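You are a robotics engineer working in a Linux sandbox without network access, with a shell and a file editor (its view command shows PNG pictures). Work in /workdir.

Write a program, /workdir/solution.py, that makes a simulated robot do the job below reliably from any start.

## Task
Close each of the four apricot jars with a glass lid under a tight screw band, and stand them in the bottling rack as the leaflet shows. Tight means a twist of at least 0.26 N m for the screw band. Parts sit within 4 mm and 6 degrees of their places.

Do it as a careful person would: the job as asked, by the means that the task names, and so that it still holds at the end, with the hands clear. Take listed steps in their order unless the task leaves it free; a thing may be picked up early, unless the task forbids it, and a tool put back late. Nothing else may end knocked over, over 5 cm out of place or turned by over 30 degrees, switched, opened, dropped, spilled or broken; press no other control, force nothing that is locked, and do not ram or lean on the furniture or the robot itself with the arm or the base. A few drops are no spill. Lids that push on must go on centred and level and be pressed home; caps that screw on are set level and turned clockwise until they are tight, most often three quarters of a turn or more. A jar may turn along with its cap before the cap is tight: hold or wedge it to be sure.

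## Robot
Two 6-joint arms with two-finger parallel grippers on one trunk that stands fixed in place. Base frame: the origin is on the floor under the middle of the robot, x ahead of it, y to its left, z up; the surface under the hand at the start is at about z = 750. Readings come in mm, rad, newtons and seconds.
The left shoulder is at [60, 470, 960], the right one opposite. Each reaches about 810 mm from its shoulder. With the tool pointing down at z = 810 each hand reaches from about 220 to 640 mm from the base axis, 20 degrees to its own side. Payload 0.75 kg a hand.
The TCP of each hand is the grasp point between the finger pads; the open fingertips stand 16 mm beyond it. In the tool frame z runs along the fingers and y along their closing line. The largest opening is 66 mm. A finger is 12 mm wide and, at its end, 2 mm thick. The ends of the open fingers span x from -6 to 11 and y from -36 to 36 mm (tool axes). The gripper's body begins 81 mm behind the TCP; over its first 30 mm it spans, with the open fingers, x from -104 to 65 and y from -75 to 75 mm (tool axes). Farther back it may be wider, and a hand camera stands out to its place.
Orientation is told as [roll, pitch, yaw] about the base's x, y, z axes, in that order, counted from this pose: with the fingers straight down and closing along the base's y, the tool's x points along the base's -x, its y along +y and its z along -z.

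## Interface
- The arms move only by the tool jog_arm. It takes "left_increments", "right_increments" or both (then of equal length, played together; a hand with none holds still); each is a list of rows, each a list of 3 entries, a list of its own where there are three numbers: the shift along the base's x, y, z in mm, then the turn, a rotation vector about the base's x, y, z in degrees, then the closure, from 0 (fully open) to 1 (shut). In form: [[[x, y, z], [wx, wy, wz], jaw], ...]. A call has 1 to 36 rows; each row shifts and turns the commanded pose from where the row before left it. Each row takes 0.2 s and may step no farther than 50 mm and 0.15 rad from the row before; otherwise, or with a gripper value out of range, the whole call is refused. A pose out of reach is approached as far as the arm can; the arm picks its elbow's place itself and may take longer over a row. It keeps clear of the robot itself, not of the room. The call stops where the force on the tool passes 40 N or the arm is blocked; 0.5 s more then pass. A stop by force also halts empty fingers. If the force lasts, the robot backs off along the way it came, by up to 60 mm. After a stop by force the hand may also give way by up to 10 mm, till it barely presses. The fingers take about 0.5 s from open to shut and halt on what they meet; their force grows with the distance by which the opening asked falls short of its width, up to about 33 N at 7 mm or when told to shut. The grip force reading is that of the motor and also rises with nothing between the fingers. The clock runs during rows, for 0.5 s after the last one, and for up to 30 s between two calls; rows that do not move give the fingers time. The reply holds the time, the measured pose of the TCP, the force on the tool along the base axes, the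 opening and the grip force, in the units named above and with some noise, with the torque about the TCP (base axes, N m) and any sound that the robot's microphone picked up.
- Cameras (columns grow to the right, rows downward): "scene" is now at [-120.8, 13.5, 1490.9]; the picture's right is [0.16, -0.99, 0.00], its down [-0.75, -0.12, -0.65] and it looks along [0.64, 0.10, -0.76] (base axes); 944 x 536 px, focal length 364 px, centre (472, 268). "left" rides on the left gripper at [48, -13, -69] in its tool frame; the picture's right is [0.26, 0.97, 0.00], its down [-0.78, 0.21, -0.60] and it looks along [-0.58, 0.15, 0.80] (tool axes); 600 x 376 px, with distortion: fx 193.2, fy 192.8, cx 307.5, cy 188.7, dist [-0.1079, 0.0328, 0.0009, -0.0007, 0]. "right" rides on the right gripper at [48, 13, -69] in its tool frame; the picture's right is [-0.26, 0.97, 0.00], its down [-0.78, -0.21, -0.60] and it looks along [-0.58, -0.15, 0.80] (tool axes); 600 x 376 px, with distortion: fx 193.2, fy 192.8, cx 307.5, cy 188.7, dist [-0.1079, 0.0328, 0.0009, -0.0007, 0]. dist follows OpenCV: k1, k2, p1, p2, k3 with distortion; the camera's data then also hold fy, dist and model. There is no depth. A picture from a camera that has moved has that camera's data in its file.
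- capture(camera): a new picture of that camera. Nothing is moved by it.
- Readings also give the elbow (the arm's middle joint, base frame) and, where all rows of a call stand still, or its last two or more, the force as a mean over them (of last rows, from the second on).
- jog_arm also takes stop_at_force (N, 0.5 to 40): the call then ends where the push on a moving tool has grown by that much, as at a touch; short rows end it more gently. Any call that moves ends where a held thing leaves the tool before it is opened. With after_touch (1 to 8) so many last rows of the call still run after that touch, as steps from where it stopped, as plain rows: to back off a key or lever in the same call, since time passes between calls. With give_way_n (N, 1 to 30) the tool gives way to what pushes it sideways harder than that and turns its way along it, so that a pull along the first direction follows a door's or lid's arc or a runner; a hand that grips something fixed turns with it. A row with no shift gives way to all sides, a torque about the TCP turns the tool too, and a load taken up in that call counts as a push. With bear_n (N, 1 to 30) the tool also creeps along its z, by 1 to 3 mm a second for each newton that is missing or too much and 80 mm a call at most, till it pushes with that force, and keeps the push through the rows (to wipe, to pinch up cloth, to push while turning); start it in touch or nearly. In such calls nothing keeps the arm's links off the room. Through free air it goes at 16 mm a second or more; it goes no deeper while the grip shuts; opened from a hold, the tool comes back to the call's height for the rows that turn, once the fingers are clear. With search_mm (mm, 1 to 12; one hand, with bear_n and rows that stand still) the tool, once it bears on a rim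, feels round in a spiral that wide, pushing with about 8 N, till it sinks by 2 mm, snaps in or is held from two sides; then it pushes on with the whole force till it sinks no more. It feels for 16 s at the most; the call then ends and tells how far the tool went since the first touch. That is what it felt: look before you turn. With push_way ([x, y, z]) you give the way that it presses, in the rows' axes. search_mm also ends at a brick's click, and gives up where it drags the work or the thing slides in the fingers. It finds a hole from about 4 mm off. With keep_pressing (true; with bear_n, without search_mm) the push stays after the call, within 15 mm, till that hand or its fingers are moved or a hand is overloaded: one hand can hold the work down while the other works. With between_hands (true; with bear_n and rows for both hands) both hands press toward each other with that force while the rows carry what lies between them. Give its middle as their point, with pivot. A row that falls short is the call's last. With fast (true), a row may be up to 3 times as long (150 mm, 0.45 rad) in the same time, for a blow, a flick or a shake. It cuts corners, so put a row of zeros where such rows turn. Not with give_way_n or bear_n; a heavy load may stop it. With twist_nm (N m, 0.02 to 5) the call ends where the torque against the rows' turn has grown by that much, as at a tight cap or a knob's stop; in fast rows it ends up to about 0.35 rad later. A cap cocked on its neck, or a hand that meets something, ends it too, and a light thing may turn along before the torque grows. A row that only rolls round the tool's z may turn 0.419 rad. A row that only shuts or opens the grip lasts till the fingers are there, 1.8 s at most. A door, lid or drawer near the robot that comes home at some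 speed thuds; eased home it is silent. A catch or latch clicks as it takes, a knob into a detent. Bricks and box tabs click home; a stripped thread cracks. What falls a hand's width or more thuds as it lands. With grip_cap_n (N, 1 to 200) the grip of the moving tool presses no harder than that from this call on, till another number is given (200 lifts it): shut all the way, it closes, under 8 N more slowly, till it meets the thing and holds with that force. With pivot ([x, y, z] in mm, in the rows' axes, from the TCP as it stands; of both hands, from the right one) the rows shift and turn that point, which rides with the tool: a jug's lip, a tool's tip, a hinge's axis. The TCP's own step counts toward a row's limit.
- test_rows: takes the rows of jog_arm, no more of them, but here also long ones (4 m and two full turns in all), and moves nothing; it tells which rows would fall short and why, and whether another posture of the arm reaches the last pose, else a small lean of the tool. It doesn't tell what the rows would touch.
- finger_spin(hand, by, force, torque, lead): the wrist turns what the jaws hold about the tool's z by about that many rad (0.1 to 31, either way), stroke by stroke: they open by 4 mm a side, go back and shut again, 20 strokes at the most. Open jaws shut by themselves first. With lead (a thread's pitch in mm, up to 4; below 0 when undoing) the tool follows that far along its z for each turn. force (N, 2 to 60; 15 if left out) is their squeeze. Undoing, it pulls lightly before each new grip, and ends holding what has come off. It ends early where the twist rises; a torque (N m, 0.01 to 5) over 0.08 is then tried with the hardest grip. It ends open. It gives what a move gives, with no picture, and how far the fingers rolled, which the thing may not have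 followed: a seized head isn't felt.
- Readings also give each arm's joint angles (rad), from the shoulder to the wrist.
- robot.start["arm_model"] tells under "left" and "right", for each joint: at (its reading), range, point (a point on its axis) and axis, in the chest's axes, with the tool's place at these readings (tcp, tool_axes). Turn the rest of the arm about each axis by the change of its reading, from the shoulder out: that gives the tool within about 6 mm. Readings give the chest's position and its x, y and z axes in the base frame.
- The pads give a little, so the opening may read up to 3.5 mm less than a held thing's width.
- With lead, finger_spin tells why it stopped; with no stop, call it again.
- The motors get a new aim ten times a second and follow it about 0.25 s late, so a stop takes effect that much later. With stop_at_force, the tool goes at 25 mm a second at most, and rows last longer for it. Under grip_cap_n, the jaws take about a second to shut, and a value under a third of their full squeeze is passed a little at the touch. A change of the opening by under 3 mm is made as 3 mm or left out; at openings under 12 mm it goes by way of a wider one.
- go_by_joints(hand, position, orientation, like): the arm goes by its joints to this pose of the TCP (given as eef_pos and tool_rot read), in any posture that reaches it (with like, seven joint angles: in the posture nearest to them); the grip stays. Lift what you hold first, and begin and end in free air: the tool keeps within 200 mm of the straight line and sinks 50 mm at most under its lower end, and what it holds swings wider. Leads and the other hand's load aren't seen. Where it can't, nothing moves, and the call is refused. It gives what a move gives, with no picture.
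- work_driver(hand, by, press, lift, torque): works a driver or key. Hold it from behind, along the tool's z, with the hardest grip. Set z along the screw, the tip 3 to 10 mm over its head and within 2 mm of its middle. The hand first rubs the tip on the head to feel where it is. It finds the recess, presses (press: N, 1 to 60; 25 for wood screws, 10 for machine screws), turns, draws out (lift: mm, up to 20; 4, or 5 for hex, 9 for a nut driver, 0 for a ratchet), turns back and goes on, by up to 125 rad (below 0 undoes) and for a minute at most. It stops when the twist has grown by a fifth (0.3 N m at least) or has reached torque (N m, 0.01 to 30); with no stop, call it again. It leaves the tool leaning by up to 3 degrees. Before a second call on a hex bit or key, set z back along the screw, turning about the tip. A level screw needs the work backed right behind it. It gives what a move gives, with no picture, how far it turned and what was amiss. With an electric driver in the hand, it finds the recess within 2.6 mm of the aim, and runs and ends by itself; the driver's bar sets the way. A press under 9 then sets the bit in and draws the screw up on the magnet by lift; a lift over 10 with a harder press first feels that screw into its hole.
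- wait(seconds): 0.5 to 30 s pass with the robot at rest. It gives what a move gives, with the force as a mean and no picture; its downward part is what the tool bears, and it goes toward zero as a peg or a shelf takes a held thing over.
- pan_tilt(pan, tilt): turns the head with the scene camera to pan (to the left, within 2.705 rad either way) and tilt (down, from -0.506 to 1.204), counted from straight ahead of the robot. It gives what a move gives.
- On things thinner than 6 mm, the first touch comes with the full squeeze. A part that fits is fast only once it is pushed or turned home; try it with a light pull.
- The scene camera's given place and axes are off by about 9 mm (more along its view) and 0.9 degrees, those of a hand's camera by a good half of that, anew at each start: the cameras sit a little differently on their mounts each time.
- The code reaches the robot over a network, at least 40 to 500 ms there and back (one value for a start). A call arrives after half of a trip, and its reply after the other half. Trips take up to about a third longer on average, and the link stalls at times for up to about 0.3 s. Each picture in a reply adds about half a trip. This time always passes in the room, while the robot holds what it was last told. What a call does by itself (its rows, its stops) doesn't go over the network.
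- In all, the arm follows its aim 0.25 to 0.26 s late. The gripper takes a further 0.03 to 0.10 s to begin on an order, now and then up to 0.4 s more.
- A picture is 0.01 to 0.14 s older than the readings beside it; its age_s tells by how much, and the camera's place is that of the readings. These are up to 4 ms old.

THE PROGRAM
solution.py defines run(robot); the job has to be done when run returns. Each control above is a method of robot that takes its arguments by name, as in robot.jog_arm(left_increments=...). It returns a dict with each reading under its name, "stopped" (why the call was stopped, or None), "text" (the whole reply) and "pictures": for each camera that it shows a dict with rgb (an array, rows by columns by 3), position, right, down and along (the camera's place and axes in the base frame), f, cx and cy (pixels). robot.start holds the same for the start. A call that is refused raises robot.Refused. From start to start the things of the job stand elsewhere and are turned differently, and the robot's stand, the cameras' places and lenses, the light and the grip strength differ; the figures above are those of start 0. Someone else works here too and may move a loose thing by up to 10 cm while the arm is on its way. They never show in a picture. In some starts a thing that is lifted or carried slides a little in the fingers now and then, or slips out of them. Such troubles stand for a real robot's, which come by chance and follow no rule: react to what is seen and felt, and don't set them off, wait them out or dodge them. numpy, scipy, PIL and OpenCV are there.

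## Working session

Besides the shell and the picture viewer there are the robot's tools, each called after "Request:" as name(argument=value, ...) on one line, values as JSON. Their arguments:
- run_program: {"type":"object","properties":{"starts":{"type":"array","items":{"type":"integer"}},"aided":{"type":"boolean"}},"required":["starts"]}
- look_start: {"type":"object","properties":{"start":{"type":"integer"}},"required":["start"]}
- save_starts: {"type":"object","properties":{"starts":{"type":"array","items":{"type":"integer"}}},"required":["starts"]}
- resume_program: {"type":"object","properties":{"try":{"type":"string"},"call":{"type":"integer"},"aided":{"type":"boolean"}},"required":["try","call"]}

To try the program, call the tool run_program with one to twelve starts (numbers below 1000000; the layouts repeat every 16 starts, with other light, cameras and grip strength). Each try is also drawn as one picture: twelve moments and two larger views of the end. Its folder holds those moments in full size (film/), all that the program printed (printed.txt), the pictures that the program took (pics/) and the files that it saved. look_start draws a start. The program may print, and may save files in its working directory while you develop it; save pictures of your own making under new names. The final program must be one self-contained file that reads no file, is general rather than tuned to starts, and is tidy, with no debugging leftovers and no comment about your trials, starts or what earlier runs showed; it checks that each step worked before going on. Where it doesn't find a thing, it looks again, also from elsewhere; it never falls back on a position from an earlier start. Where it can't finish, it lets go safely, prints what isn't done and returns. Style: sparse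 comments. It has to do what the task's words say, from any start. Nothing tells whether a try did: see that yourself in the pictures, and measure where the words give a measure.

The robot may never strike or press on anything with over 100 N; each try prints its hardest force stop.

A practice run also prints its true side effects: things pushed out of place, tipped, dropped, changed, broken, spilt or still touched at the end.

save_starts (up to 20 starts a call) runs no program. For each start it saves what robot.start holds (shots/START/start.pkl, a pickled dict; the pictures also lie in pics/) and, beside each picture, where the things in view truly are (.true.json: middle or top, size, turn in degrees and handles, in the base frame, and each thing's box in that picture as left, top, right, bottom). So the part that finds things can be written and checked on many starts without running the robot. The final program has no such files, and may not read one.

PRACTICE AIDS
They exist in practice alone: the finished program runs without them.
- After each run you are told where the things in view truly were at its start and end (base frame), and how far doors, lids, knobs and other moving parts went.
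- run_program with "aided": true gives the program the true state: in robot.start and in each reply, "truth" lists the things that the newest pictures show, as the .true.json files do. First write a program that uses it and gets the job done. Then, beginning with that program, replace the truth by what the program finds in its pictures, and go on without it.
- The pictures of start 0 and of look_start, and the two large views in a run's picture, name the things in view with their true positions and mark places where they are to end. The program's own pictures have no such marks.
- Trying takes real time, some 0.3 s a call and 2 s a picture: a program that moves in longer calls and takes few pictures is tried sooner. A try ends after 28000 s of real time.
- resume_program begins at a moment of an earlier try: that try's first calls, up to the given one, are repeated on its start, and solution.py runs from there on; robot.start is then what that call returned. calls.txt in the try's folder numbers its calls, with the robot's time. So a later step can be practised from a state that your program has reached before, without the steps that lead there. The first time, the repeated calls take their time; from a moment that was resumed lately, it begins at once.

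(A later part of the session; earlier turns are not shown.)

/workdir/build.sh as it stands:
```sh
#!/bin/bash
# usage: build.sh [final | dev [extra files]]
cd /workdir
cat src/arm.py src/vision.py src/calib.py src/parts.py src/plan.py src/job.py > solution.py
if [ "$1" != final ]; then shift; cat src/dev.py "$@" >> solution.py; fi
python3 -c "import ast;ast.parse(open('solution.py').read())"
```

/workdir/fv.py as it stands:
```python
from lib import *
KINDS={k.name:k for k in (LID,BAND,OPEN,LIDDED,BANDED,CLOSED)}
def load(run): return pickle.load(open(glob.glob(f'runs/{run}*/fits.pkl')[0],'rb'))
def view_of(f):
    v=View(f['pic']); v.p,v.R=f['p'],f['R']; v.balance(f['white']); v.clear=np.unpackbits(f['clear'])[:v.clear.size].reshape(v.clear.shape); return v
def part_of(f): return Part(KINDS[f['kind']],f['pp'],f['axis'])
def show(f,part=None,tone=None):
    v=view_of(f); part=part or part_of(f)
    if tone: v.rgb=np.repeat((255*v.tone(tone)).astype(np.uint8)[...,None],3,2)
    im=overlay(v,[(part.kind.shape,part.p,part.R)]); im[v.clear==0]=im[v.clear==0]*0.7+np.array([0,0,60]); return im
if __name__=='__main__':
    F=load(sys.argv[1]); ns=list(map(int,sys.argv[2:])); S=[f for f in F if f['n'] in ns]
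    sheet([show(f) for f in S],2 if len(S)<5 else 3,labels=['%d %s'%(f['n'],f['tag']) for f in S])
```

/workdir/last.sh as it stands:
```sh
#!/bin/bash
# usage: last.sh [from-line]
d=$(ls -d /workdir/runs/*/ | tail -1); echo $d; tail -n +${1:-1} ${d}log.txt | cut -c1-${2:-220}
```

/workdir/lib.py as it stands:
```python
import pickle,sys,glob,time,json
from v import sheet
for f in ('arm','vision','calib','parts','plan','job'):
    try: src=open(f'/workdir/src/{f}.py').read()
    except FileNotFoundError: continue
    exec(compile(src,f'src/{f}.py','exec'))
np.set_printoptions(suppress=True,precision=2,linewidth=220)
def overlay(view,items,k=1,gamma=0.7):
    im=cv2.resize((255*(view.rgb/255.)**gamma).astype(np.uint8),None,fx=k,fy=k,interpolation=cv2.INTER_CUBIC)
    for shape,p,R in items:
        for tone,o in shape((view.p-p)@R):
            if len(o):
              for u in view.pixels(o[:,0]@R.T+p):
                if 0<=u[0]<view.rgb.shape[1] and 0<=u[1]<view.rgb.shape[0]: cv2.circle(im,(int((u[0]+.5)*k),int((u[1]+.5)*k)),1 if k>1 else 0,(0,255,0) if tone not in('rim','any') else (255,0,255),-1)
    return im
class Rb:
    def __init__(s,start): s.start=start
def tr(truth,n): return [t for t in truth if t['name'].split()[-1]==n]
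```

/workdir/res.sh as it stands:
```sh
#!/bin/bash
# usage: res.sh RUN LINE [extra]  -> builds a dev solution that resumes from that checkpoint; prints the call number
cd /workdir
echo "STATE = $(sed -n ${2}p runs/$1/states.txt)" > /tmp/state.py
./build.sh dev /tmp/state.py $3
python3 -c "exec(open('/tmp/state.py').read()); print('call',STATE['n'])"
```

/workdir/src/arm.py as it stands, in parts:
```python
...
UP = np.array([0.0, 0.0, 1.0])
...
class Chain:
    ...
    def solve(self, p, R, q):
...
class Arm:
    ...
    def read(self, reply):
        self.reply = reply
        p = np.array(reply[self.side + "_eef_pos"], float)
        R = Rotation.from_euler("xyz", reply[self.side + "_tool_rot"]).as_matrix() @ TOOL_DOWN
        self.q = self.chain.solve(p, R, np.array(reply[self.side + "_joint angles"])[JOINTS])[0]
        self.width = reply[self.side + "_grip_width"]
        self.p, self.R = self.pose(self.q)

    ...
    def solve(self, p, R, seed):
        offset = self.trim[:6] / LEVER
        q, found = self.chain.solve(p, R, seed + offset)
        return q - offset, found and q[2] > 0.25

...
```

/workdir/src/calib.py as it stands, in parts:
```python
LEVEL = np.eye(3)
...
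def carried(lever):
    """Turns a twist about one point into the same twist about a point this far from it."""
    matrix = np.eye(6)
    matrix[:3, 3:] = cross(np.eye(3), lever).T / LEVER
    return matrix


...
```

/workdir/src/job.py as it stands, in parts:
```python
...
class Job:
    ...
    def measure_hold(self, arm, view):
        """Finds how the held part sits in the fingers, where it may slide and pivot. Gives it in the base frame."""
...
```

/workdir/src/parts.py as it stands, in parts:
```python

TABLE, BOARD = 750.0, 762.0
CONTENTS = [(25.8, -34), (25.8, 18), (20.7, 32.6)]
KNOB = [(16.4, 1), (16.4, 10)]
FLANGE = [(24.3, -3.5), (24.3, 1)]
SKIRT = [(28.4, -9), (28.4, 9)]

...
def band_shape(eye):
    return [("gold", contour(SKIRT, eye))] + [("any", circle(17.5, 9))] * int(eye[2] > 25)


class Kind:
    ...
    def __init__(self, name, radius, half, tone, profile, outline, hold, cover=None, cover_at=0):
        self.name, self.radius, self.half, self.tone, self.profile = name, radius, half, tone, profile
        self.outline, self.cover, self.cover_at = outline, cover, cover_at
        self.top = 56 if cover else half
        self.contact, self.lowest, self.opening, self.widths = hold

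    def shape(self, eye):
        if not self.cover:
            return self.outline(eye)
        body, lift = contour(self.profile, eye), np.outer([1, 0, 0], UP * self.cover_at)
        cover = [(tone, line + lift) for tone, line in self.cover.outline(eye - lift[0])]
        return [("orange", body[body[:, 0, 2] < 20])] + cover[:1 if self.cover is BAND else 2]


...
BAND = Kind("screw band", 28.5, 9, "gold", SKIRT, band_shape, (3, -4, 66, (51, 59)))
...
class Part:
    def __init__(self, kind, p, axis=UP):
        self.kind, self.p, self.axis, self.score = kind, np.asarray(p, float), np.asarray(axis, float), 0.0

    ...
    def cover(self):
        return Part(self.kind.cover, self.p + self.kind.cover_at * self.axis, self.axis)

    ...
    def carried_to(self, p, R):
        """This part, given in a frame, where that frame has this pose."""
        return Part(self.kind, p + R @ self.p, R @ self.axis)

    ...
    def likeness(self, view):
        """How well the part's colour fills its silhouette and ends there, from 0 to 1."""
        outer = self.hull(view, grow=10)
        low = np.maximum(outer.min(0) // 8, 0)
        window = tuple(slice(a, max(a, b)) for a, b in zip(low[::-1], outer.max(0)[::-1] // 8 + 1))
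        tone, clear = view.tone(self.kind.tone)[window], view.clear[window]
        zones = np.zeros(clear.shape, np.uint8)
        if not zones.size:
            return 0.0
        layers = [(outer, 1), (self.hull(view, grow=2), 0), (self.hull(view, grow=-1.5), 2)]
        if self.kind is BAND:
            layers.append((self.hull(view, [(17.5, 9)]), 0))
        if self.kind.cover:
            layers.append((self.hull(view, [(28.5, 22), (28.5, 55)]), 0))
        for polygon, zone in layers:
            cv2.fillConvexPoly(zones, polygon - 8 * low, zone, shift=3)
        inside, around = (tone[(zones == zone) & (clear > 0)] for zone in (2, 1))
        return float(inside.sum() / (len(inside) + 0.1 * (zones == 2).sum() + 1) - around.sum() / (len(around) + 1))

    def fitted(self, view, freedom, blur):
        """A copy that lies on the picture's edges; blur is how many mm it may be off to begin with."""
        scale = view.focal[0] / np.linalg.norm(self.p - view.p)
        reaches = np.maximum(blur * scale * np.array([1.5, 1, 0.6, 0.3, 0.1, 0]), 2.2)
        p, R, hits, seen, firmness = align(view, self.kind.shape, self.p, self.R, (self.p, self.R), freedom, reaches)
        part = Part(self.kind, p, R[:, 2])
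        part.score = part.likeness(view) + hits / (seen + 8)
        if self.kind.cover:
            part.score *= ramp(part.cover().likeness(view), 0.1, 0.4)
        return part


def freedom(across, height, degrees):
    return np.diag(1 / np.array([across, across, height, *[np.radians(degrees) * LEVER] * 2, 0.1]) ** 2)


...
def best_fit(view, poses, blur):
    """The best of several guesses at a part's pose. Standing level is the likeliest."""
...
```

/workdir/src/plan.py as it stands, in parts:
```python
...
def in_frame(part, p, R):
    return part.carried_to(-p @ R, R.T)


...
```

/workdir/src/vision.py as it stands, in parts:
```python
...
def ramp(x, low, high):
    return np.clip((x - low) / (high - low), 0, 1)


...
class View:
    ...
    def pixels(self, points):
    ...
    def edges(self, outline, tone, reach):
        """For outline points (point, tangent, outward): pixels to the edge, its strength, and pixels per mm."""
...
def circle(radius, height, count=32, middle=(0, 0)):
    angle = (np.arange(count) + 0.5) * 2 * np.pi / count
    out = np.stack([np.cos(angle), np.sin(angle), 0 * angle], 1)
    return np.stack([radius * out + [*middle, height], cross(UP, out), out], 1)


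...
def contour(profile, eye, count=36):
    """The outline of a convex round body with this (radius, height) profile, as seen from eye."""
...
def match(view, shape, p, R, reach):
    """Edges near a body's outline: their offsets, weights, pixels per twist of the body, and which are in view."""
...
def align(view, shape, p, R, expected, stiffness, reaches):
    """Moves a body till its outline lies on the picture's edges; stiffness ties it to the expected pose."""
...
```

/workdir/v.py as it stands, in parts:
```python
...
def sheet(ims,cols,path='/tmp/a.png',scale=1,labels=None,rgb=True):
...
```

Request:
resume_program(try="018_start49", call=52, aided=true)

```text
start 49: the program ran to its end; ended at 170 s after 61 calls; force stops 0; side effects: ww bottling band2 is still touched; picture: runs/030_start49/film.png
truly, at the start (base frame, mm): apricot preserve jar middle [614.0, 146.0, 804.0], turned 20.0 degrees; glass jar lid middle [537.0, 397.0, 760.0], turned 37.0 degrees; apricot preserve jar middle [713.0, -76.0, 804.0], turned -171.0 degrees; glass jar lid middle [454.0, -340.0, 772.0], turned 10.0 degrees; apricot preserve jar middle [432.0, 151.0, 804.0], turned 62.0 degrees; glass jar lid middle [575.0, 233.0, 772.0], turned 167.0 degrees; apricot preserve jar middle [434.0, -197.0, 804.0], turned 84.0 degrees; glass jar lid middle [603.0, -190.0, 772.0], turned 120.0 degrees; screw band middle [630.0, 320.0, 771.0], turned -90.0 degrees; screw band middle [615.0, -379.0, 771.0], turned -144.0 degrees; screw band middle [525.0, 320.0, 771.0], turned -90.0 degrees; screw band middle [710.0, -334.0, 771.0], turned 21.0 degrees; bottling rack middle [555.0, -10.0, 784.0], turned -90.0 degrees; bottling board middle [570.0, -10.0, 756.0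], turned -90.0 degrees
truly, at the end (base frame, mm): apricot preserve jar middle [614.0, 146.0, 804.0], turned 20.0 degrees; glass jar lid middle [537.0, 397.0, 760.0], turned 37.0 degrees; apricot preserve jar middle [338.0, 3.0, 792.0], turned -142.0 degrees; glass jar lid middle [338.0, 3.0, 838.0], turned 50.0 degrees; apricot preserve jar middle [432.0, 151.0, 804.0], turned 62.0 degrees; glass jar lid middle [575.0, 233.0, 772.0], turned 167.0 degrees; apricot preserve jar middle [434.0, -197.0, 804.0], turned 84.0 degrees; glass jar lid middle [603.0, -190.0, 772.0], turned 120.0 degrees; screw band middle [630.0, 320.0, 771.0], turned -90.0 degrees; screw band middle [348.0, 19.0, 907.0], turned -129.0 degrees; screw band middle [525.0, 320.0, 771.0], turned -90.0 degrees; screw band middle [710.0, -334.0, 771.0], turned 21.0 degrees; bottling rack middle [555.0, -10.0, 784.0], turned -90.0 degrees; bottling board middle [570.0, -10.0, 756.0], turned -90.0 degrees
FAILED Trouble('the jar with a lid is not where it was')
```

```bash
cd /workdir; ./last.sh 2 200 | grep -v survey | head -70
```

```text
/workdir/runs/030_start49/
   0 #55 pick open jar [711.8 -71.3 804. ] T0 s0.97 jar err [-3.9 -0.   0. ] T0 y-171
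  89 #57   inspect r open jar [716.7 -73.3 804. ] T0 s1.28 jar err [ 0.9 -2.   0. ] T0 y-171 change 5.3
  92 #59   inspect r open jar [718.1 -73.1 804. ] T0 s1.18 jar err [ 2.4 -1.8  0. ] T0 y-171 change 1.5
  96 #62   grip r 56.4 [715.3 -73.9 838.7]
  99 #64   hold r w56.1 [30.   0.1 17.7] [-51.5   0.1] open jar [685.1 -96.  831.7] T1 s0.71 jar err [-2.8 -2.5 -0.3] T5 y-172
 104 #68   hold r w56.1 [29.6  1.1 16.2] [-50.    0.1] open jar [336.1  -2.5 839.4] T3 s0.79 jar err [-1.  -1.2  0.4] T6 y-142
 112 #74   lowered r miss [-0.5  3.4  1. ] lean 61
 116 #77   inspect r open jar [338.8   2.7 792. ] T0 s1.25 jar err [-1.3 -1.9  0. ] T0 y-142 change 3.0
 120 #79 pick glass lid [ 455.8 -337.5  772. ] T0 s1.30 lid err [-3.  -0.1 -0. ] T0 y10
 126 #82   inspect r glass lid [ 458.1 -338.   772. ] T0 s1.41 lid err [-0.7 -0.6 -0. ] T0 y10 change 2.4
 128 #84   inspect r glass lid [ 458.6 -337.8  772. ] T0 s1.37 lid err [-0.3 -0.4 -0. ] T0 y10 change 0.5
 133 #87   grip r 32.1 [ 459.5 -336.9  790.3]
 134 #89   hold r w32.1 [-0.1 -0.5 18. ] [-0.1  0. ] glass lid [ 459.6 -337.7  808.7] T0 s1.35 lid err [ 0.7 -0.3 -0.3] T0 y9
 139 #92   hold r w32.1 [-0.3  0.1 18. ] [-0.1  0. ] glass lid [346.9  18.6 897.5] T20 s1.36 lid err [-0.  -0.1 -0.5] T20 y49
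 139 #92   inspect r open jar [339.3   3.8 792. ] T0 s1.24 jar err [-0.8 -0.9  0. ] T0 y-142 change 1.2
 145 #96   lowered r miss [ 0.9  0.4 -0.2] lean 0
 148 #99   cover r off [ 0.5  1.5 39.1] glass lid [339.9   5.2 831.1] T12 s1.53 lid err [-0.2  0.6 -6.9] T0 y50 | jar err [-0.8 -0.9  0. ] T0 y-142
 151 #101 pick screw band [ 621.8 -377.6  771. ] T0 s1.44 band err [ 1.6 -2.5 -0. ] T0 y-144
 158 #104   inspect r screw band [ 620.  -375.5  771. ] T0 s1.66 band err [-0.2 -0.4  0. ] T0 y-144 change 2.8
 160 #106   inspect r screw band [ 620.3 -374.8  771. ] T0 s1.49 band err [0.1 0.3 0. ] T0 y-144 change 0.8
 165 #109   grip r 55.8 [ 622.1 -374.3  782.1]
 166 #111   hold r w55.5 [ 0.3 -0.5  9.5] [ 1.8 -0.4] screw band [ 621.4 -375.1  809.9] T2 s1.19 band err [ 0.2 -1.   0.9] T0 y-144
 169 #113   hold r w55.5 [ 0.4 -0.1  9.6] [ 1.8 -0.4] screw band [349.9  19.7 907.2] T18 s1.25 band err [-0.1 -1.   0.2] T16 y-129
 169 #113 !! TROUBLE in inspect the jar with a lid is not where it was
 169 #113 Trouble('the jar with a lid is not where it was') [('run', 1455), ('run', 1383), ('work', 1377), ('step', 1370), ('put_on', 1289), ('inspect', 1162), ('require', 1008)]
 169 #113 end
```

```bash
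cd /workdir; python3 - <<'E'
from fv import *
F=load('030'); S=[f for f in F if f['n'] in (84,89,99,106,111,113)]
sheet([cv2.resize(show(f)[:220,180:420],None,fx=2,fy=2,interpolation=cv2.INTER_CUBIC) for f in S],3,labels=['%d %s'%(f['n'],f['tag']) for f in S])
E
```

```text
(no output)
```

View /tmp/a.png

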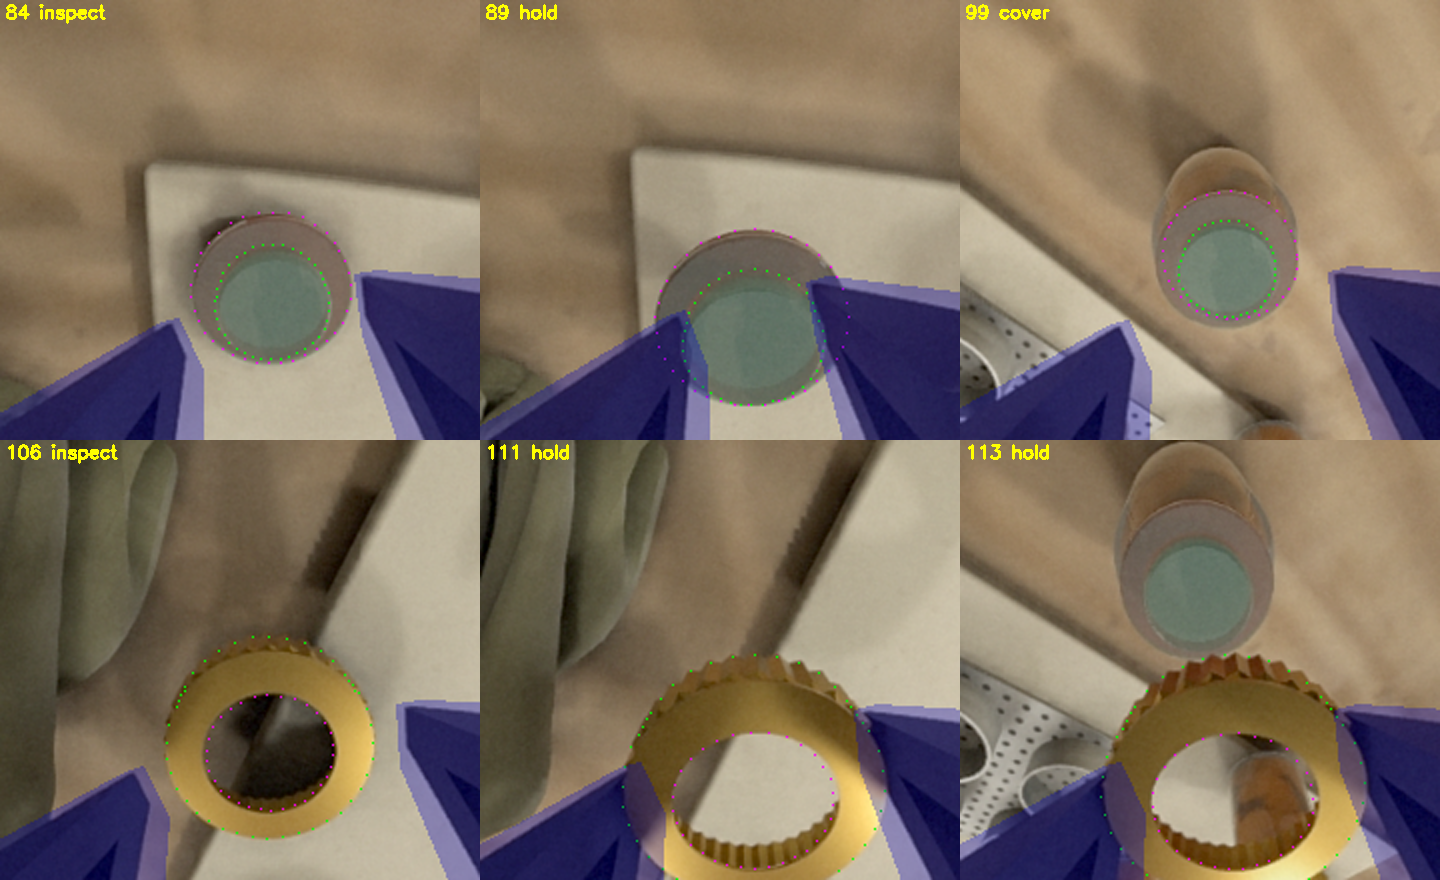

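```bash
cd /workdir; cat > mf.py <<'E'
from fv import *
def gather(runs,kind,word):
    data=[]
    for run in runs:
      for d in glob.glob(f'runs/{run}*/fits.pkl'):
        for f in pickle.load(open(d,'rb')):
            if f['kind']==kind and f['tag'] in('inspect','cover') and tr(f['truth'],word):
                t=min(tr(f['truth'],word),key=lambda t:np.linalg.norm(t['centre']-f['pp']))
                if t['tilt']==0 and np.linalg.norm(t['centre']-f['pp'])<15: data.append([view_of(f),np.r_[f['pp'][:2],t['centre'][2]],t['centre'][2]])
    return data
def refine(data,shape,x,sig=2.):
    x=np.array(x,float); x0=x.copy(); N=len(x)
    for it in range(8):
        H=np.eye(N+3*len(data))*0; g_=np.zeros(len(H)); H[:N,:N]=np.eye(N)/sig**2; g_[:N]=(x0-x)/sig**2; hits=0; seen_=0
        for i,(v,p,z) in enumerate(data):
            eye=v.p-p; S=shape(x,eye); dS=[shape(x+1e-4*e,eye) for e in np.eye(N)]; cols=np.r_[np.arange(N),N+3*i+np.arange(3)]
            for k,(tone,o) in enumerate(S):
                if not len(o) or any(len(d[k][1])!=len(o) for d in dS): continue
                o2=o.copy(); o2[:,0]+=p; off,wt,g,seen=v.edges(o2,tone,4 if it<3 else 2.5)
                M=np.c_[np.array([((d[k][1][:,0]-o[:,0])*g).sum(1)/1e-4 for d in dS]).T,g]; w=wt/(1+(off/0.8)**2)
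                H[np.ix_(cols,cols)]+=(M.T*w)@M; g_[cols]+=(M.T*w)@off; hits+=(wt*np.exp(-.5*off**2)).sum(); seen_+=seen.sum()
            c=N+3*i; H[c,c]+=.1; H[c+1,c+1]+=.1; H[c+2,c+2]+=3; g_[c+2]+=3*(z-p[2])
        st=np.linalg.solve(H,g_); x+=st[:N]
        for i,d in enumerate(data): d[1]=d[1]+st[N+3*i:N+3*i+3]
    print(x,'+-',np.sqrt(np.diag(np.linalg.inv(H)))[:N],'hits %.2f'%(hits/seen_),'dz',np.array([d[1][2]-d[2] for d in data]).round(1)); return x
def crops(data,shape,x,n=6,k=4):
    ims=[]
    for v,p,z in data[::max(1,len(data)//n)][:n]:
        u=(v.pixels(p)*k).astype(int); im=np.pad(overlay(v,[(lambda e:shape(x,e),p,LEVEL)],k,0.8),((240,240),(240,240),(0,0))); ims.append(im[u[1]:u[1]+480,u[0]:u[0]+480])
    sheet(ims,3)
E
cat > t.py <<'E'
from mf import *
data=gather(['027','028','029','030'],'glass lid','lid'); print(len(data))
def shape(x,eye): return [('green',contour([(x[0],x[1]),(x[2],x[3])],eye)),('any',contour([(x[4],x[5]),(x[6],x[7])],eye))]
x=refine(data,shape,[16.4,3,16,10,24.3,-3.5,24.3,1]); crops(data,shape,x)
E
python3 t.py
```

```text
7
[15.    3.94 15.86  7.93 23.67 -4.01 24.17  1.22] +- [0.52 1.66 0.14 0.97 0.4  1.62 0.21 1.01] hits 0.90 dz [ 0.1 -0.2  0.4  0.2  0.  -0.1 -0.6]
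```

View /tmp/a.png

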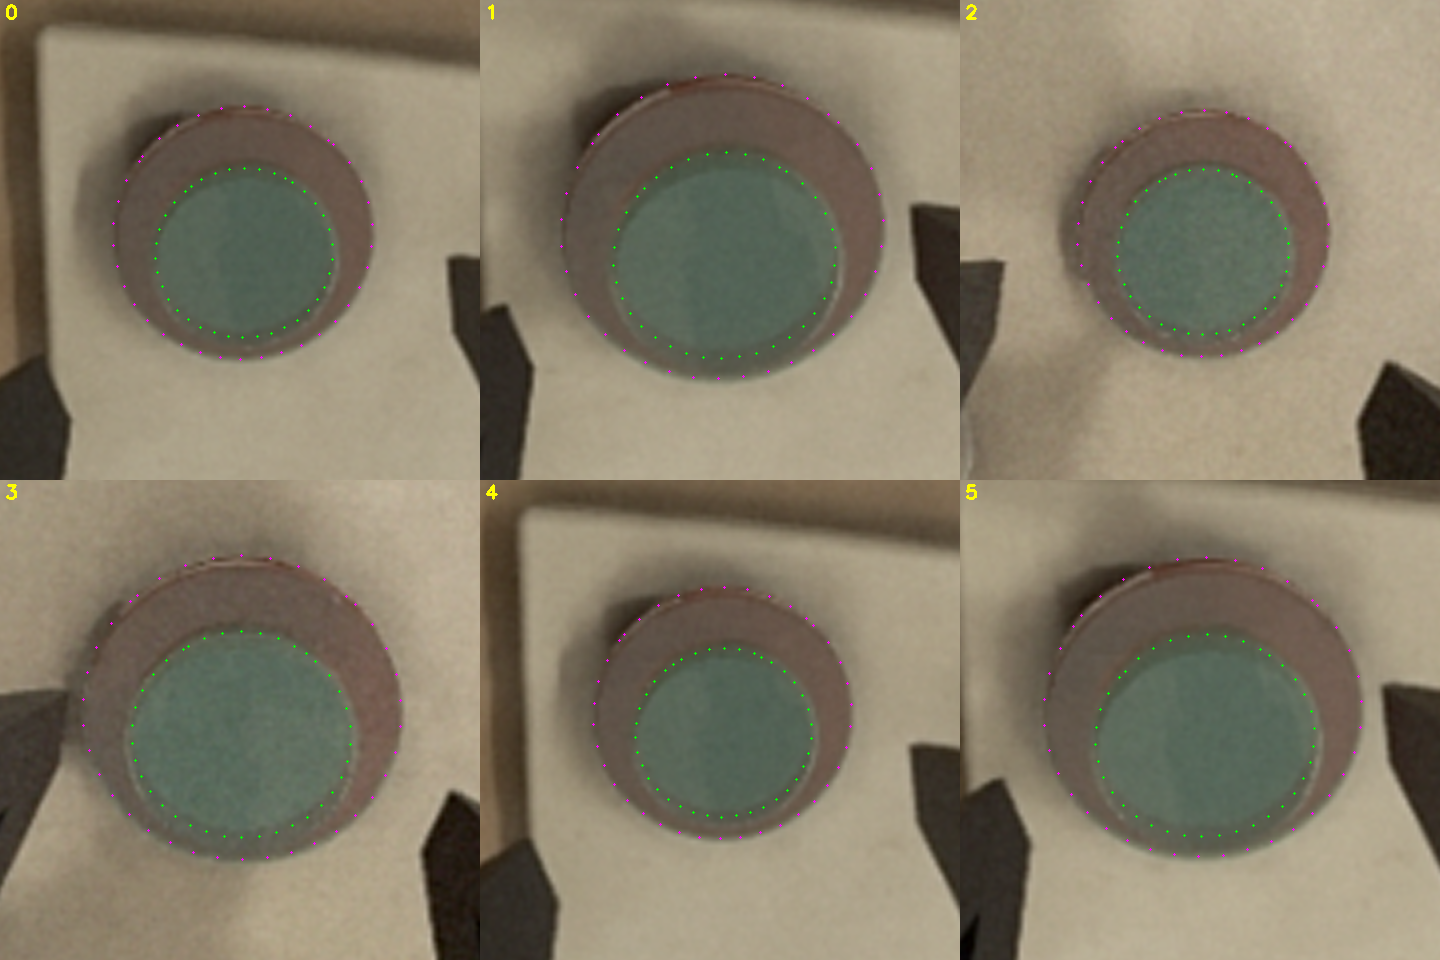

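```bash
cd /workdir; cat > t.py <<'E'
from mf import *
data=gather(['027','028','029','030'],'screw band','band'); print(len(data))
def shape(x,eye): return [('gold',contour([(x[0],x[1]),(x[2],x[3])],eye)),('any',circle(x[4],x[5]))]
x=refine(data,shape,[28.4,-9,28.4,9,17.5,9],1.); crops(data,shape,x,3)
E
python3 t.py; python3 - <<'E'
s=open('/workdir/src/parts.py').read()
s=s.replace("KNOB = [(16.4, 1), (16.4, 10)]","KNOB = [(15.2, 3.5), (15.9, 8.5)]").replace("FLANGE = [(24.3, -3.5), (24.3, 1)]","FLANGE = [(23.8, -4), (24.2, 1.2)]")
s=s.replace('''        scale = view.focal[0] / np.linalg.norm(self.p - view.p)
''','''        distance = np.linalg.norm(view.p - self.p)
        if self.kind.cover and distance < 300 and (view.p - self.p) @ self.axis > 0.75 * distance:
            lever = carried(-self.kind.cover_at * self.axis)
            top = self.cover().fitted(view, lever.T @ freedom @ lever, blur)
            return Part(self.kind, top.p - self.kind.cover_at * top.axis, top.axis, top.score)
        scale = view.focal[0] / distance
''')
s=s.replace('''    def __init__(self, kind, p, axis=UP):
        self.kind, self.p, self.axis, self.score = kind, np.asarray(p, float), np.asarray(axis, float), 0.0''','''    def __init__(self, kind, p, axis=UP, score=0.0):
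        self.kind, self.p, self.axis, self.score = kind, np.asarray(p, float), np.asarray(axis, float), score''')
open('/workdir/src/parts.py','w').write(s)
E
```

```text
6
[28.4  -9.   28.4   9.   17.88  9.68] +- [1.   1.   1.   1.   0.16 0.88] hits 0.92 dz [-0.2  0.2 -0.2  0.3 -0.2  0.3]
```

View /tmp/a.png

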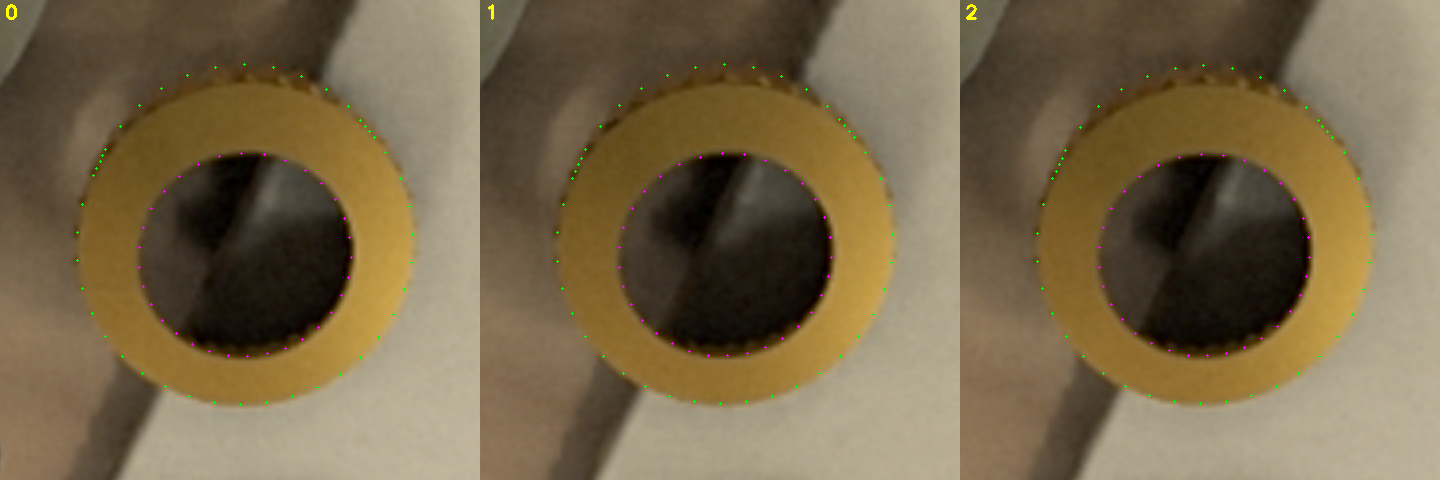

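```bash
cd /workdir; sed -i 's/\[28.4,-9,28.4,9,17.5,9\]/[28.4,-8.7,28.4,8.7,17.8,9]/' t.py; python3 t.py; sed -i 's/circle(17.5, 9)/circle(17.9, 9)/; s/\[(17.5, 9)\]/[(17.9, 9)]/' src/parts.py; ./res.sh 030_start49 3
```

```text
6
[28.24 -7.9  28.9   8.26 17.88  9.61] +- [0.24 0.87 0.17 0.59 0.11 0.59] hits 0.93 dz [-0.3  0.3 -0.2  0.6 -0.4  0.3]
call 99
```

```bash
cd /workdir; sed -i 's/SKIRT = \[(28.4, -9), (28.4, 9)\]/SKIRT = [(28.3, -8.3), (28.7, 8.5)]/' src/parts.py; ./res.sh 030_start49 3
```

```text
call 99
```

Request:
resume_program(try="030_start49", call=99, aided=true)

```text
start 49: the program ran to its end; ended at 320 s after 115 calls; force stops 0; side effects: ww bottling band2 is still touched; picture: runs/031_start49/film.png
truly, at the start (base frame, mm): apricot preserve jar middle [614.0, 146.0, 804.0], turned 20.0 degrees; glass jar lid middle [537.0, 397.0, 760.0], turned 37.0 degrees; apricot preserve jar middle [713.0, -76.0, 804.0], turned -171.0 degrees; glass jar lid middle [454.0, -340.0, 772.0], turned 10.0 degrees; apricot preserve jar middle [432.0, 151.0, 804.0], turned 62.0 degrees; glass jar lid middle [575.0, 233.0, 772.0], turned 167.0 degrees; apricot preserve jar middle [434.0, -197.0, 804.0], turned 84.0 degrees; glass jar lid middle [603.0, -190.0, 772.0], turned 120.0 degrees; screw band middle [630.0, 320.0, 771.0], turned -90.0 degrees; screw band middle [615.0, -379.0, 771.0], turned -144.0 degrees; screw band middle [525.0, 320.0, 771.0], turned -90.0 degrees; screw band middle [710.0, -334.0, 771.0], turned 21.0 degrees; bottling rack middle [555.0, -10.0, 784.0], turned -90.0 degrees; bottling board middle [570.0, -10.0, 756.0], turned -90.0 degrees
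truly, at the end (base frame, mm): apricot preserve jar middle [614.0, 146.0, 804.0], turned 20.0 degrees; glass jar lid middle [537.0, 397.0, 760.0], turned 37.0 degrees; apricot preserve jar middle [603.0, -55.0, 858.0], turned -170.0 degrees; glass jar lid middle [603.0, -55.0, 904.0], turned 22.0 degrees; apricot preserve jar middle [432.0, 151.0, 804.0], turned 62.0 degrees; glass jar lid middle [575.0, 233.0, 772.0], turned 167.0 degrees; apricot preserve jar middle [434.0, -197.0, 804.0], turned 84.0 degrees; glass jar lid middle [603.0, -190.0, 772.0], turned 120.0 degrees; screw band middle [630.0, 320.0, 771.0], turned -90.0 degrees; screw band middle [603.0, -55.0, 898.0], turned 21.0 degrees; screw band middle [525.0, 320.0, 771.0], turned -90.0 degrees; screw band middle [710.0, -334.0, 771.0], turned 21.0 degrees; bottling rack middle [555.0, -10.0, 784.0], turned -90.0 degrees; bottling board middle [570.0, -10.0, 756.0], turned -90.0 degrees; apricot batch leaflet middle [872.0, 262.0, 883.0], turned -93.0 degrees
FAILED Trouble('the arm was stopped')
```

```bash
cd /workdir; ./last.sh 2 200 | grep -v survey | head -70
```

```text
/workdir/runs/031_start49/
 152 #103 pick screw band [ 621.2 -377.5  771. ] T0 s1.51 band err [ 1.  -2.5 -0. ] T0 y-144
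 158 #106   inspect r screw band [ 620.2 -375.4  771. ] T0 s1.71 band err [ 0.1 -0.4 -0. ] T0 y-144 change 2.3
 160 #108   inspect r screw band [ 620.2 -375.2  771. ] T0 s1.68 band err [ 0.  -0.1  0. ] T0 y-144 change 0.3
 167 #113   grip r 55.5 [ 619.5 -375.4  784.9]
 168 #115   hold r w55.5 [ 0.3  0.1 11.5] [-0.1 -0. ] screw band [ 618.3 -375.8  809.7] T0 s1.37 band err [-0.8 -0.8  1.7] T1 y-144
 171 #117   hold r w55.5 [ 0.3  0.7 11.5] [-0.1 -0. ] screw band [346.7  17.4 906.2] T20 s1.40 band err [-0.3 -1.3  0.2] T21 y-125
 171 #117   inspect r jar with a lid [339.6   3.2 792. ] T0 s1.59 jar err [-0.5 -1.5  0. ] T0 y-142 change 0.6
 179 #123   lowered r miss [-0.5  0.4  1.1] lean 0
 183 #126   cover r off [ 0.   1.2 46.3] screw band [339.6   4.4 838.3] T3 s1.59 band err [-0.5 -0.3  0.3] T0 y-126 | jar err [-0.5 -1.5  0. ] T0 y-142
 194 #132   inspect r jar with a loose band [341.3   6.2 792. ] T0 s0.88 jar err [1.2 1.5 0. ] T0 y-142 change 3.4
 204 #140   grip r 57.0 [339.2   0.8 806.7]
 208 #143   inspect l jar with a loose band [337.8   4.8 792. ] T0 s1.60 jar err [-1.3  1.1  0. ] T0 y-142 change 3.7
 220 #153   grip l 54.3 [338.7   3.7 851. ]
 225 #155   roll -119 [339.    2.9 848.3] Tz 0.03 Fz 12.7 band err [-2.3  2.1 -5. ] T0 y115 jar err [-2.3  2.1  0. ] T0 y-142
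 236 #163   grip l 54.3 [337.9   3.3 850.1]
 241 #165   roll -119 [338.8   2.9 847. ] Tz 0.13 Fz 13.3 band err [-2.3  2.1 -3. ] T0 y-4 jar err [-2.3  3.1  0. ] T0 y-142
 250 #170   grip l 54.3 [339.1   4.5 847.1]
 254 #172   roll -119 [338.6   3.5 843.3] Tz 0.02 Fz 11.1 band err [-0.3  1.1 -2. ] T1 y-123 jar err [-0.3  1.1  0. ] T1 y-142
 267 #181   grip l 54.0 [338.    5.9 845.7]
 272 #183   roll -119 [339.4   3.8 842.9] Tz 0.1 Fz 10.0 band err [-0.3  1.1 -2. ] T1 y117 jar err [-0.3  1.1 -1. ] T1 y-142
 283 #190   grip l 54.3 [338.1   5.2 844.5]
 287 #192    reply jog_arm stopped in row 12 (left hand): the torque grew by the amount asked; the commanded pose is now the measured one ['stopped in row 12 (left hand): the torque grew by the amount
 287 #192   roll -70 [337.8   4.4 840.5] Tz -0.19 Fz 2.9 band err [-0.3  1.1  0. ] T0 y45 jar err [-0.3  1.1  0. ] T0 y-146
 290 #196   cover l off [-0.7  0.3 40.3] screw band [337.1   5.1 832.3] T3 s1.69 band err [-1.   1.4 -0.7] T0 y45 | jar err [-0.3  1.1 -1. ] T0 y-146
 302 #202 pick closed jar [337.8   4.8 792. ] T0 s1.60 jar err [-0.3  1.1  0. ] T0 y-146
 306 #204   inspect r closed jar [337.8   3.3 792. ] T0 s1.37 jar err [-0.3 -0.3  0. ] T0 y-146 change 1.5
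 308 #206   inspect r closed jar [337.9   3.9 792. ] T0 s1.43 jar err [-0.2  0.3  0. ] T0 y-146 change 0.6
 313 #209   grip r 54.3 [336.3   1.7 840.3]
 315 #211   hold r w54.3 [23.8  0.5 40.6] [-30.7   0. ] closed jar [336.3   3.2 824.5] T1 s1.16 jar err [-1.7 -1.4  0.5] T1 y-146
 319 #214   hold r w54.3 [18.8  0.1 40.4] [-22.1   0.1] closed jar [607.  -49.6 864.8] T10 s1.12 jar err [1.4 1.5 6.8] T1 y-170
 319 #214   NO LINE right [602.3 -53.1 909. ] [603.7 -50.1 888.5] [37.1 53.7 38.7 -0.6 56.7  2.9]
 319 #214 !! TROUBLE in lower the arm was stopped
 319 #214 Trouble('the arm was stopped') [('run', 1460), ('run', 1388), ('work', 1382), ('step', 1369), ('rack_jar', 1357), ('lower', 1260), ('require', 1013)]
 319 #214 end
```

```bash
cd /workdir; cat > t.py <<'E'
from fv import *
F=load('031'); f0,f1=[[f for f in F if f['n']==n][0] for n in (211,214)]
h=in_frame(part_of(f0),*f0['tool']); P=h.carried_to(*f1['tool']); v=view_of(f1)
for g in (P,part_of(f1)):
    r=g.fitted(v,np.eye(6)*100,1); print(r.score,r.likeness(v),r.cover().likeness(v),np.linalg.norm(v.p-g.p),(v.p-g.p)@g.axis)
S=[show(f0),show(f1,P),show(f1),show(f1,P,'orange'),show(f1,P,'gold'),show([f for f in F if f['n']==132][0])]
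sheet([cv2.resize(s[:260,180:420],None,fx=1.5,fy=1.5,interpolation=cv2.INTER_CUBIC) for s in S],3)
E
python3 t.py
```

```text
0.7133255064431459 0.6265401391584607 0.73565736630424 110.0115686252022 76.67528109236825
1.2402832624771367 0.7179189069148991 0.7613039485774461 111.15042978448349 86.75553991396735
```

View /tmp/a.png

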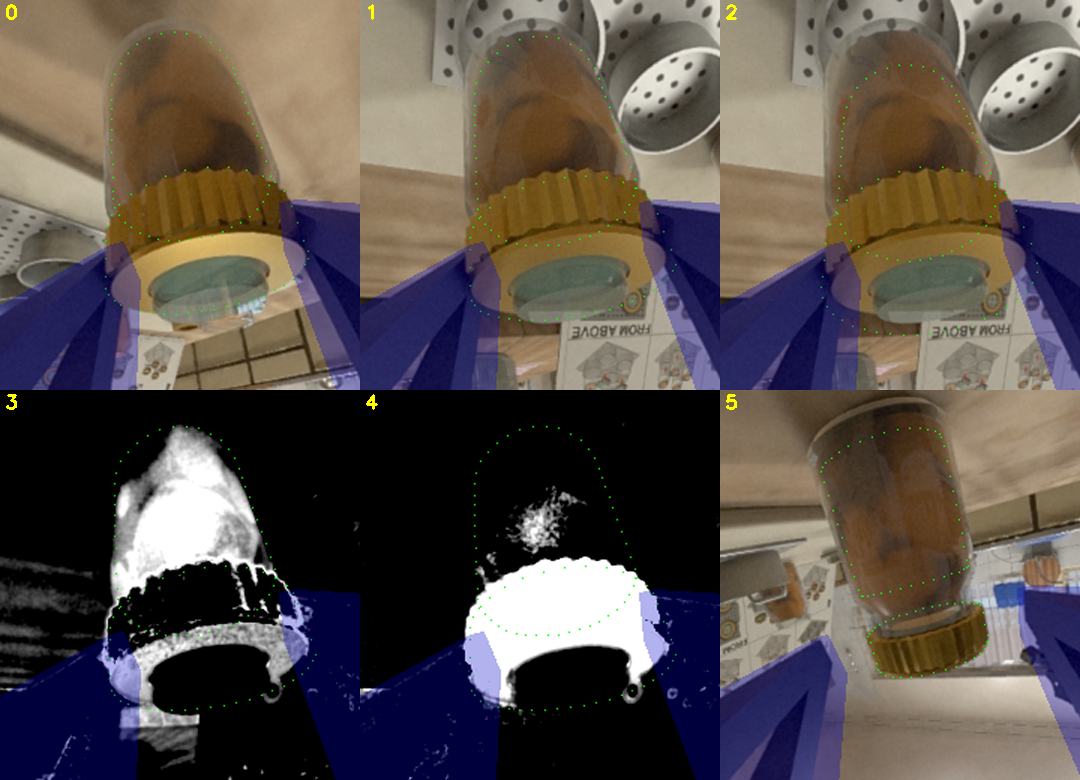

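```bash
cd /workdir; python3 - <<'E'
s=open('/workdir/src/parts.py').read()
a=s.index("    def fitted(self"); b=s.index("def freedom(")
s=s[:a]+'''    def evidence(self, view):
        """How well colour and edges bear this part out, from 0 to 2."""
        if self.kind.cover and np.linalg.norm(view.p - self.p) < NEAR:
            return 0.8 * self.cover().evidence(view) + 0.4 * max(self.likeness(view), 0.2)
        offset, weight, _, seen = match(view, self.kind.shape, self.p, self.R, 2.2)
        score = self.likeness(view) + (weight * np.exp(-0.5 * offset ** 2)).sum() / (seen.sum() + 8)
        return score * ramp(self.cover().likeness(view), 0.1, 0.4) if self.kind.cover else score

    def fitted(self, view, freedom, blur):
        """A copy that lies on the picture's edges; blur is how many mm it may be off to begin with."""
        scale = view.focal[0] / np.linalg.norm(self.p - view.p)
        reaches = np.maximum(blur * scale * np.array([1.5, 1, 0.6, 0.3, 0.1, 0]), 2.2)
        p, R = align(view, self.kind.shape, self.p, self.R, (self.p, self.R), freedom, reaches)[:2]
        part = Part(self.kind, p, R[:, 2])
        part.score = part.evidence(view)
        return part


'''+s[b:]
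s=s.replace('''        return [("orange", body[body[:, 0, 2] < 20])] + cover[:1 if self.cover is BAND else 2]
''','''        from_above = 0.75 * np.linalg.norm(eye) < eye[2] < NEAR
        return cover if from_above else cover[:2] + [("orange", body[body[:, 0, 2] < 17])]
''')
s=s.replace('''    return [("gold", contour(SKIRT, eye))] + [("any", circle(17.9, 9))] * int(eye[2] > 25)
''','''    brink = circle(28.2, 9)
    brink = brink[(brink[:, 2] @ eye > 28 + 0.2 * np.linalg.norm(eye)) & (25 < eye[2] < NEAR)]
    return [("gold", contour(SKIRT, eye)), ("any", brink)] + [("any", circle(17.9, 9))] * int(eye[2] > 25)
''')
s=s.replace("TABLE, BOARD = 750.0, 762.0\n","TABLE, BOARD = 750.0, 762.0\nNEAR = 300\n")
open('/workdir/src/parts.py','w').write(s)
E
cat > t.py <<'E'
from fv import *
class A: pass
for run in ('031','030'):
  F=load(run); prev=None
  for f in F:
    v=view_of(f); P=part_of(f); word={'glass lid': 'lid', 'screw band': 'band'}.get(f['kind'], 'jar'); T=min(tr(f['truth'],word),key=lambda t:np.linalg.norm(t['centre']-f['pp']))
    if f['tag']=='hold':
        arm=A(); arm.p,arm.R=f['tool']; arm.width=f['width']; j=A(); j.held={arm:prev if prev and prev.kind is P.kind else in_frame(P,arm.p,arm.R)}; r=Job.measure_hold(j,arm,v); prev=j.held[arm]
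    elif f['tag']=='cover': r=max((Part(P.kind,T['centre']+np.array([2.2,3.6,0])).fitted(v,freedom(5,3,6),b) for b in (3,8)),key=lambda g:g.score)
    else: r=best_fit(v,[P],4)
    print(f['n'],f['tag'],f['kind'],r.p-T['centre']-[2.2,3.6,0],'T%.0f/%d s%.2f'%(r.tilt,T['tilt'],r.score))
E
python3 t.py
```

```text
106 inspect screw band [ 3.02 -0.04 -0.  ] T0/0 s1.71
108 inspect screw band [3.01 0.23 0.03] T0/0 s1.68
115 hold screw band [ 2.15 -0.42  1.73] T0/1 s1.42
117 hold screw band [-0.5  -3.13  0.21] T20/21 s1.40
117 inspect jar with a lid [-0.6  -3.38  0.01] T0/0 s1.43
126 cover screw band [-0.56 -2.19  0.32] T3/0 s1.59
132 inspect jar with a loose band [ 0.99 -0.33  0.  ] T0/0 s0.97
143 inspect jar with a loose band [-1.37 -0.83  0.  ] T0/0 s1.36
196 cover screw band [-1.1  -0.51 -0.66] T3/0 s1.69
204 inspect closed jar [-0.48 -2.42  0.02] T0/0 s1.40
206 inspect closed jar [-0.36 -1.76  0.02] T0/0 s1.45
211 hold closed jar [-1.91 -3.38  0.66] T1/1 s1.39
214 hold closed jar [-1.21 -1.13  1.34] T0/1 s1.27
57 inspect open jar [ 1.5  -0.95  0.02] T0/0 s1.27
59 inspect open jar [ 2.88 -0.69  0.04] T0/0 s1.19
64 hold open jar [-2.12 -1.53 -0.3 ] T1/5 s0.72
68 hold open jar [-1.07 -3.15  0.36] T3/6 s0.79
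77 inspect open jar [-1.42 -3.86  0.01] T0/0 s1.26
82 inspect glass lid [ 1.86 -1.3  -0.01] T0/0 s1.75
84 inspect glass lid [ 2.21 -1.24 -0.02] T0/0 s1.68
89 hold glass lid [ 3.12 -1.4  -0.37] T0/0 s1.49
92 hold glass lid [-0.65 -2.   -0.51] T20/20 s1.47
92 inspect open jar [-0.91 -2.82  0.02] T0/0 s1.25
99 cover glass lid [-0.36 -2.62 -2.76] T2/0 s1.71
104 inspect screw band [2.94 0.04 0.01] T0/0 s1.73
106 inspect screw band [3.25 0.51 0.03] T0/0 s1.66
111 hold screw band [ 3.02 -0.46  0.91] T2/0 s1.39
113 hold screw band [-0.6  -2.6   0.24] T18/16 s1.37
```

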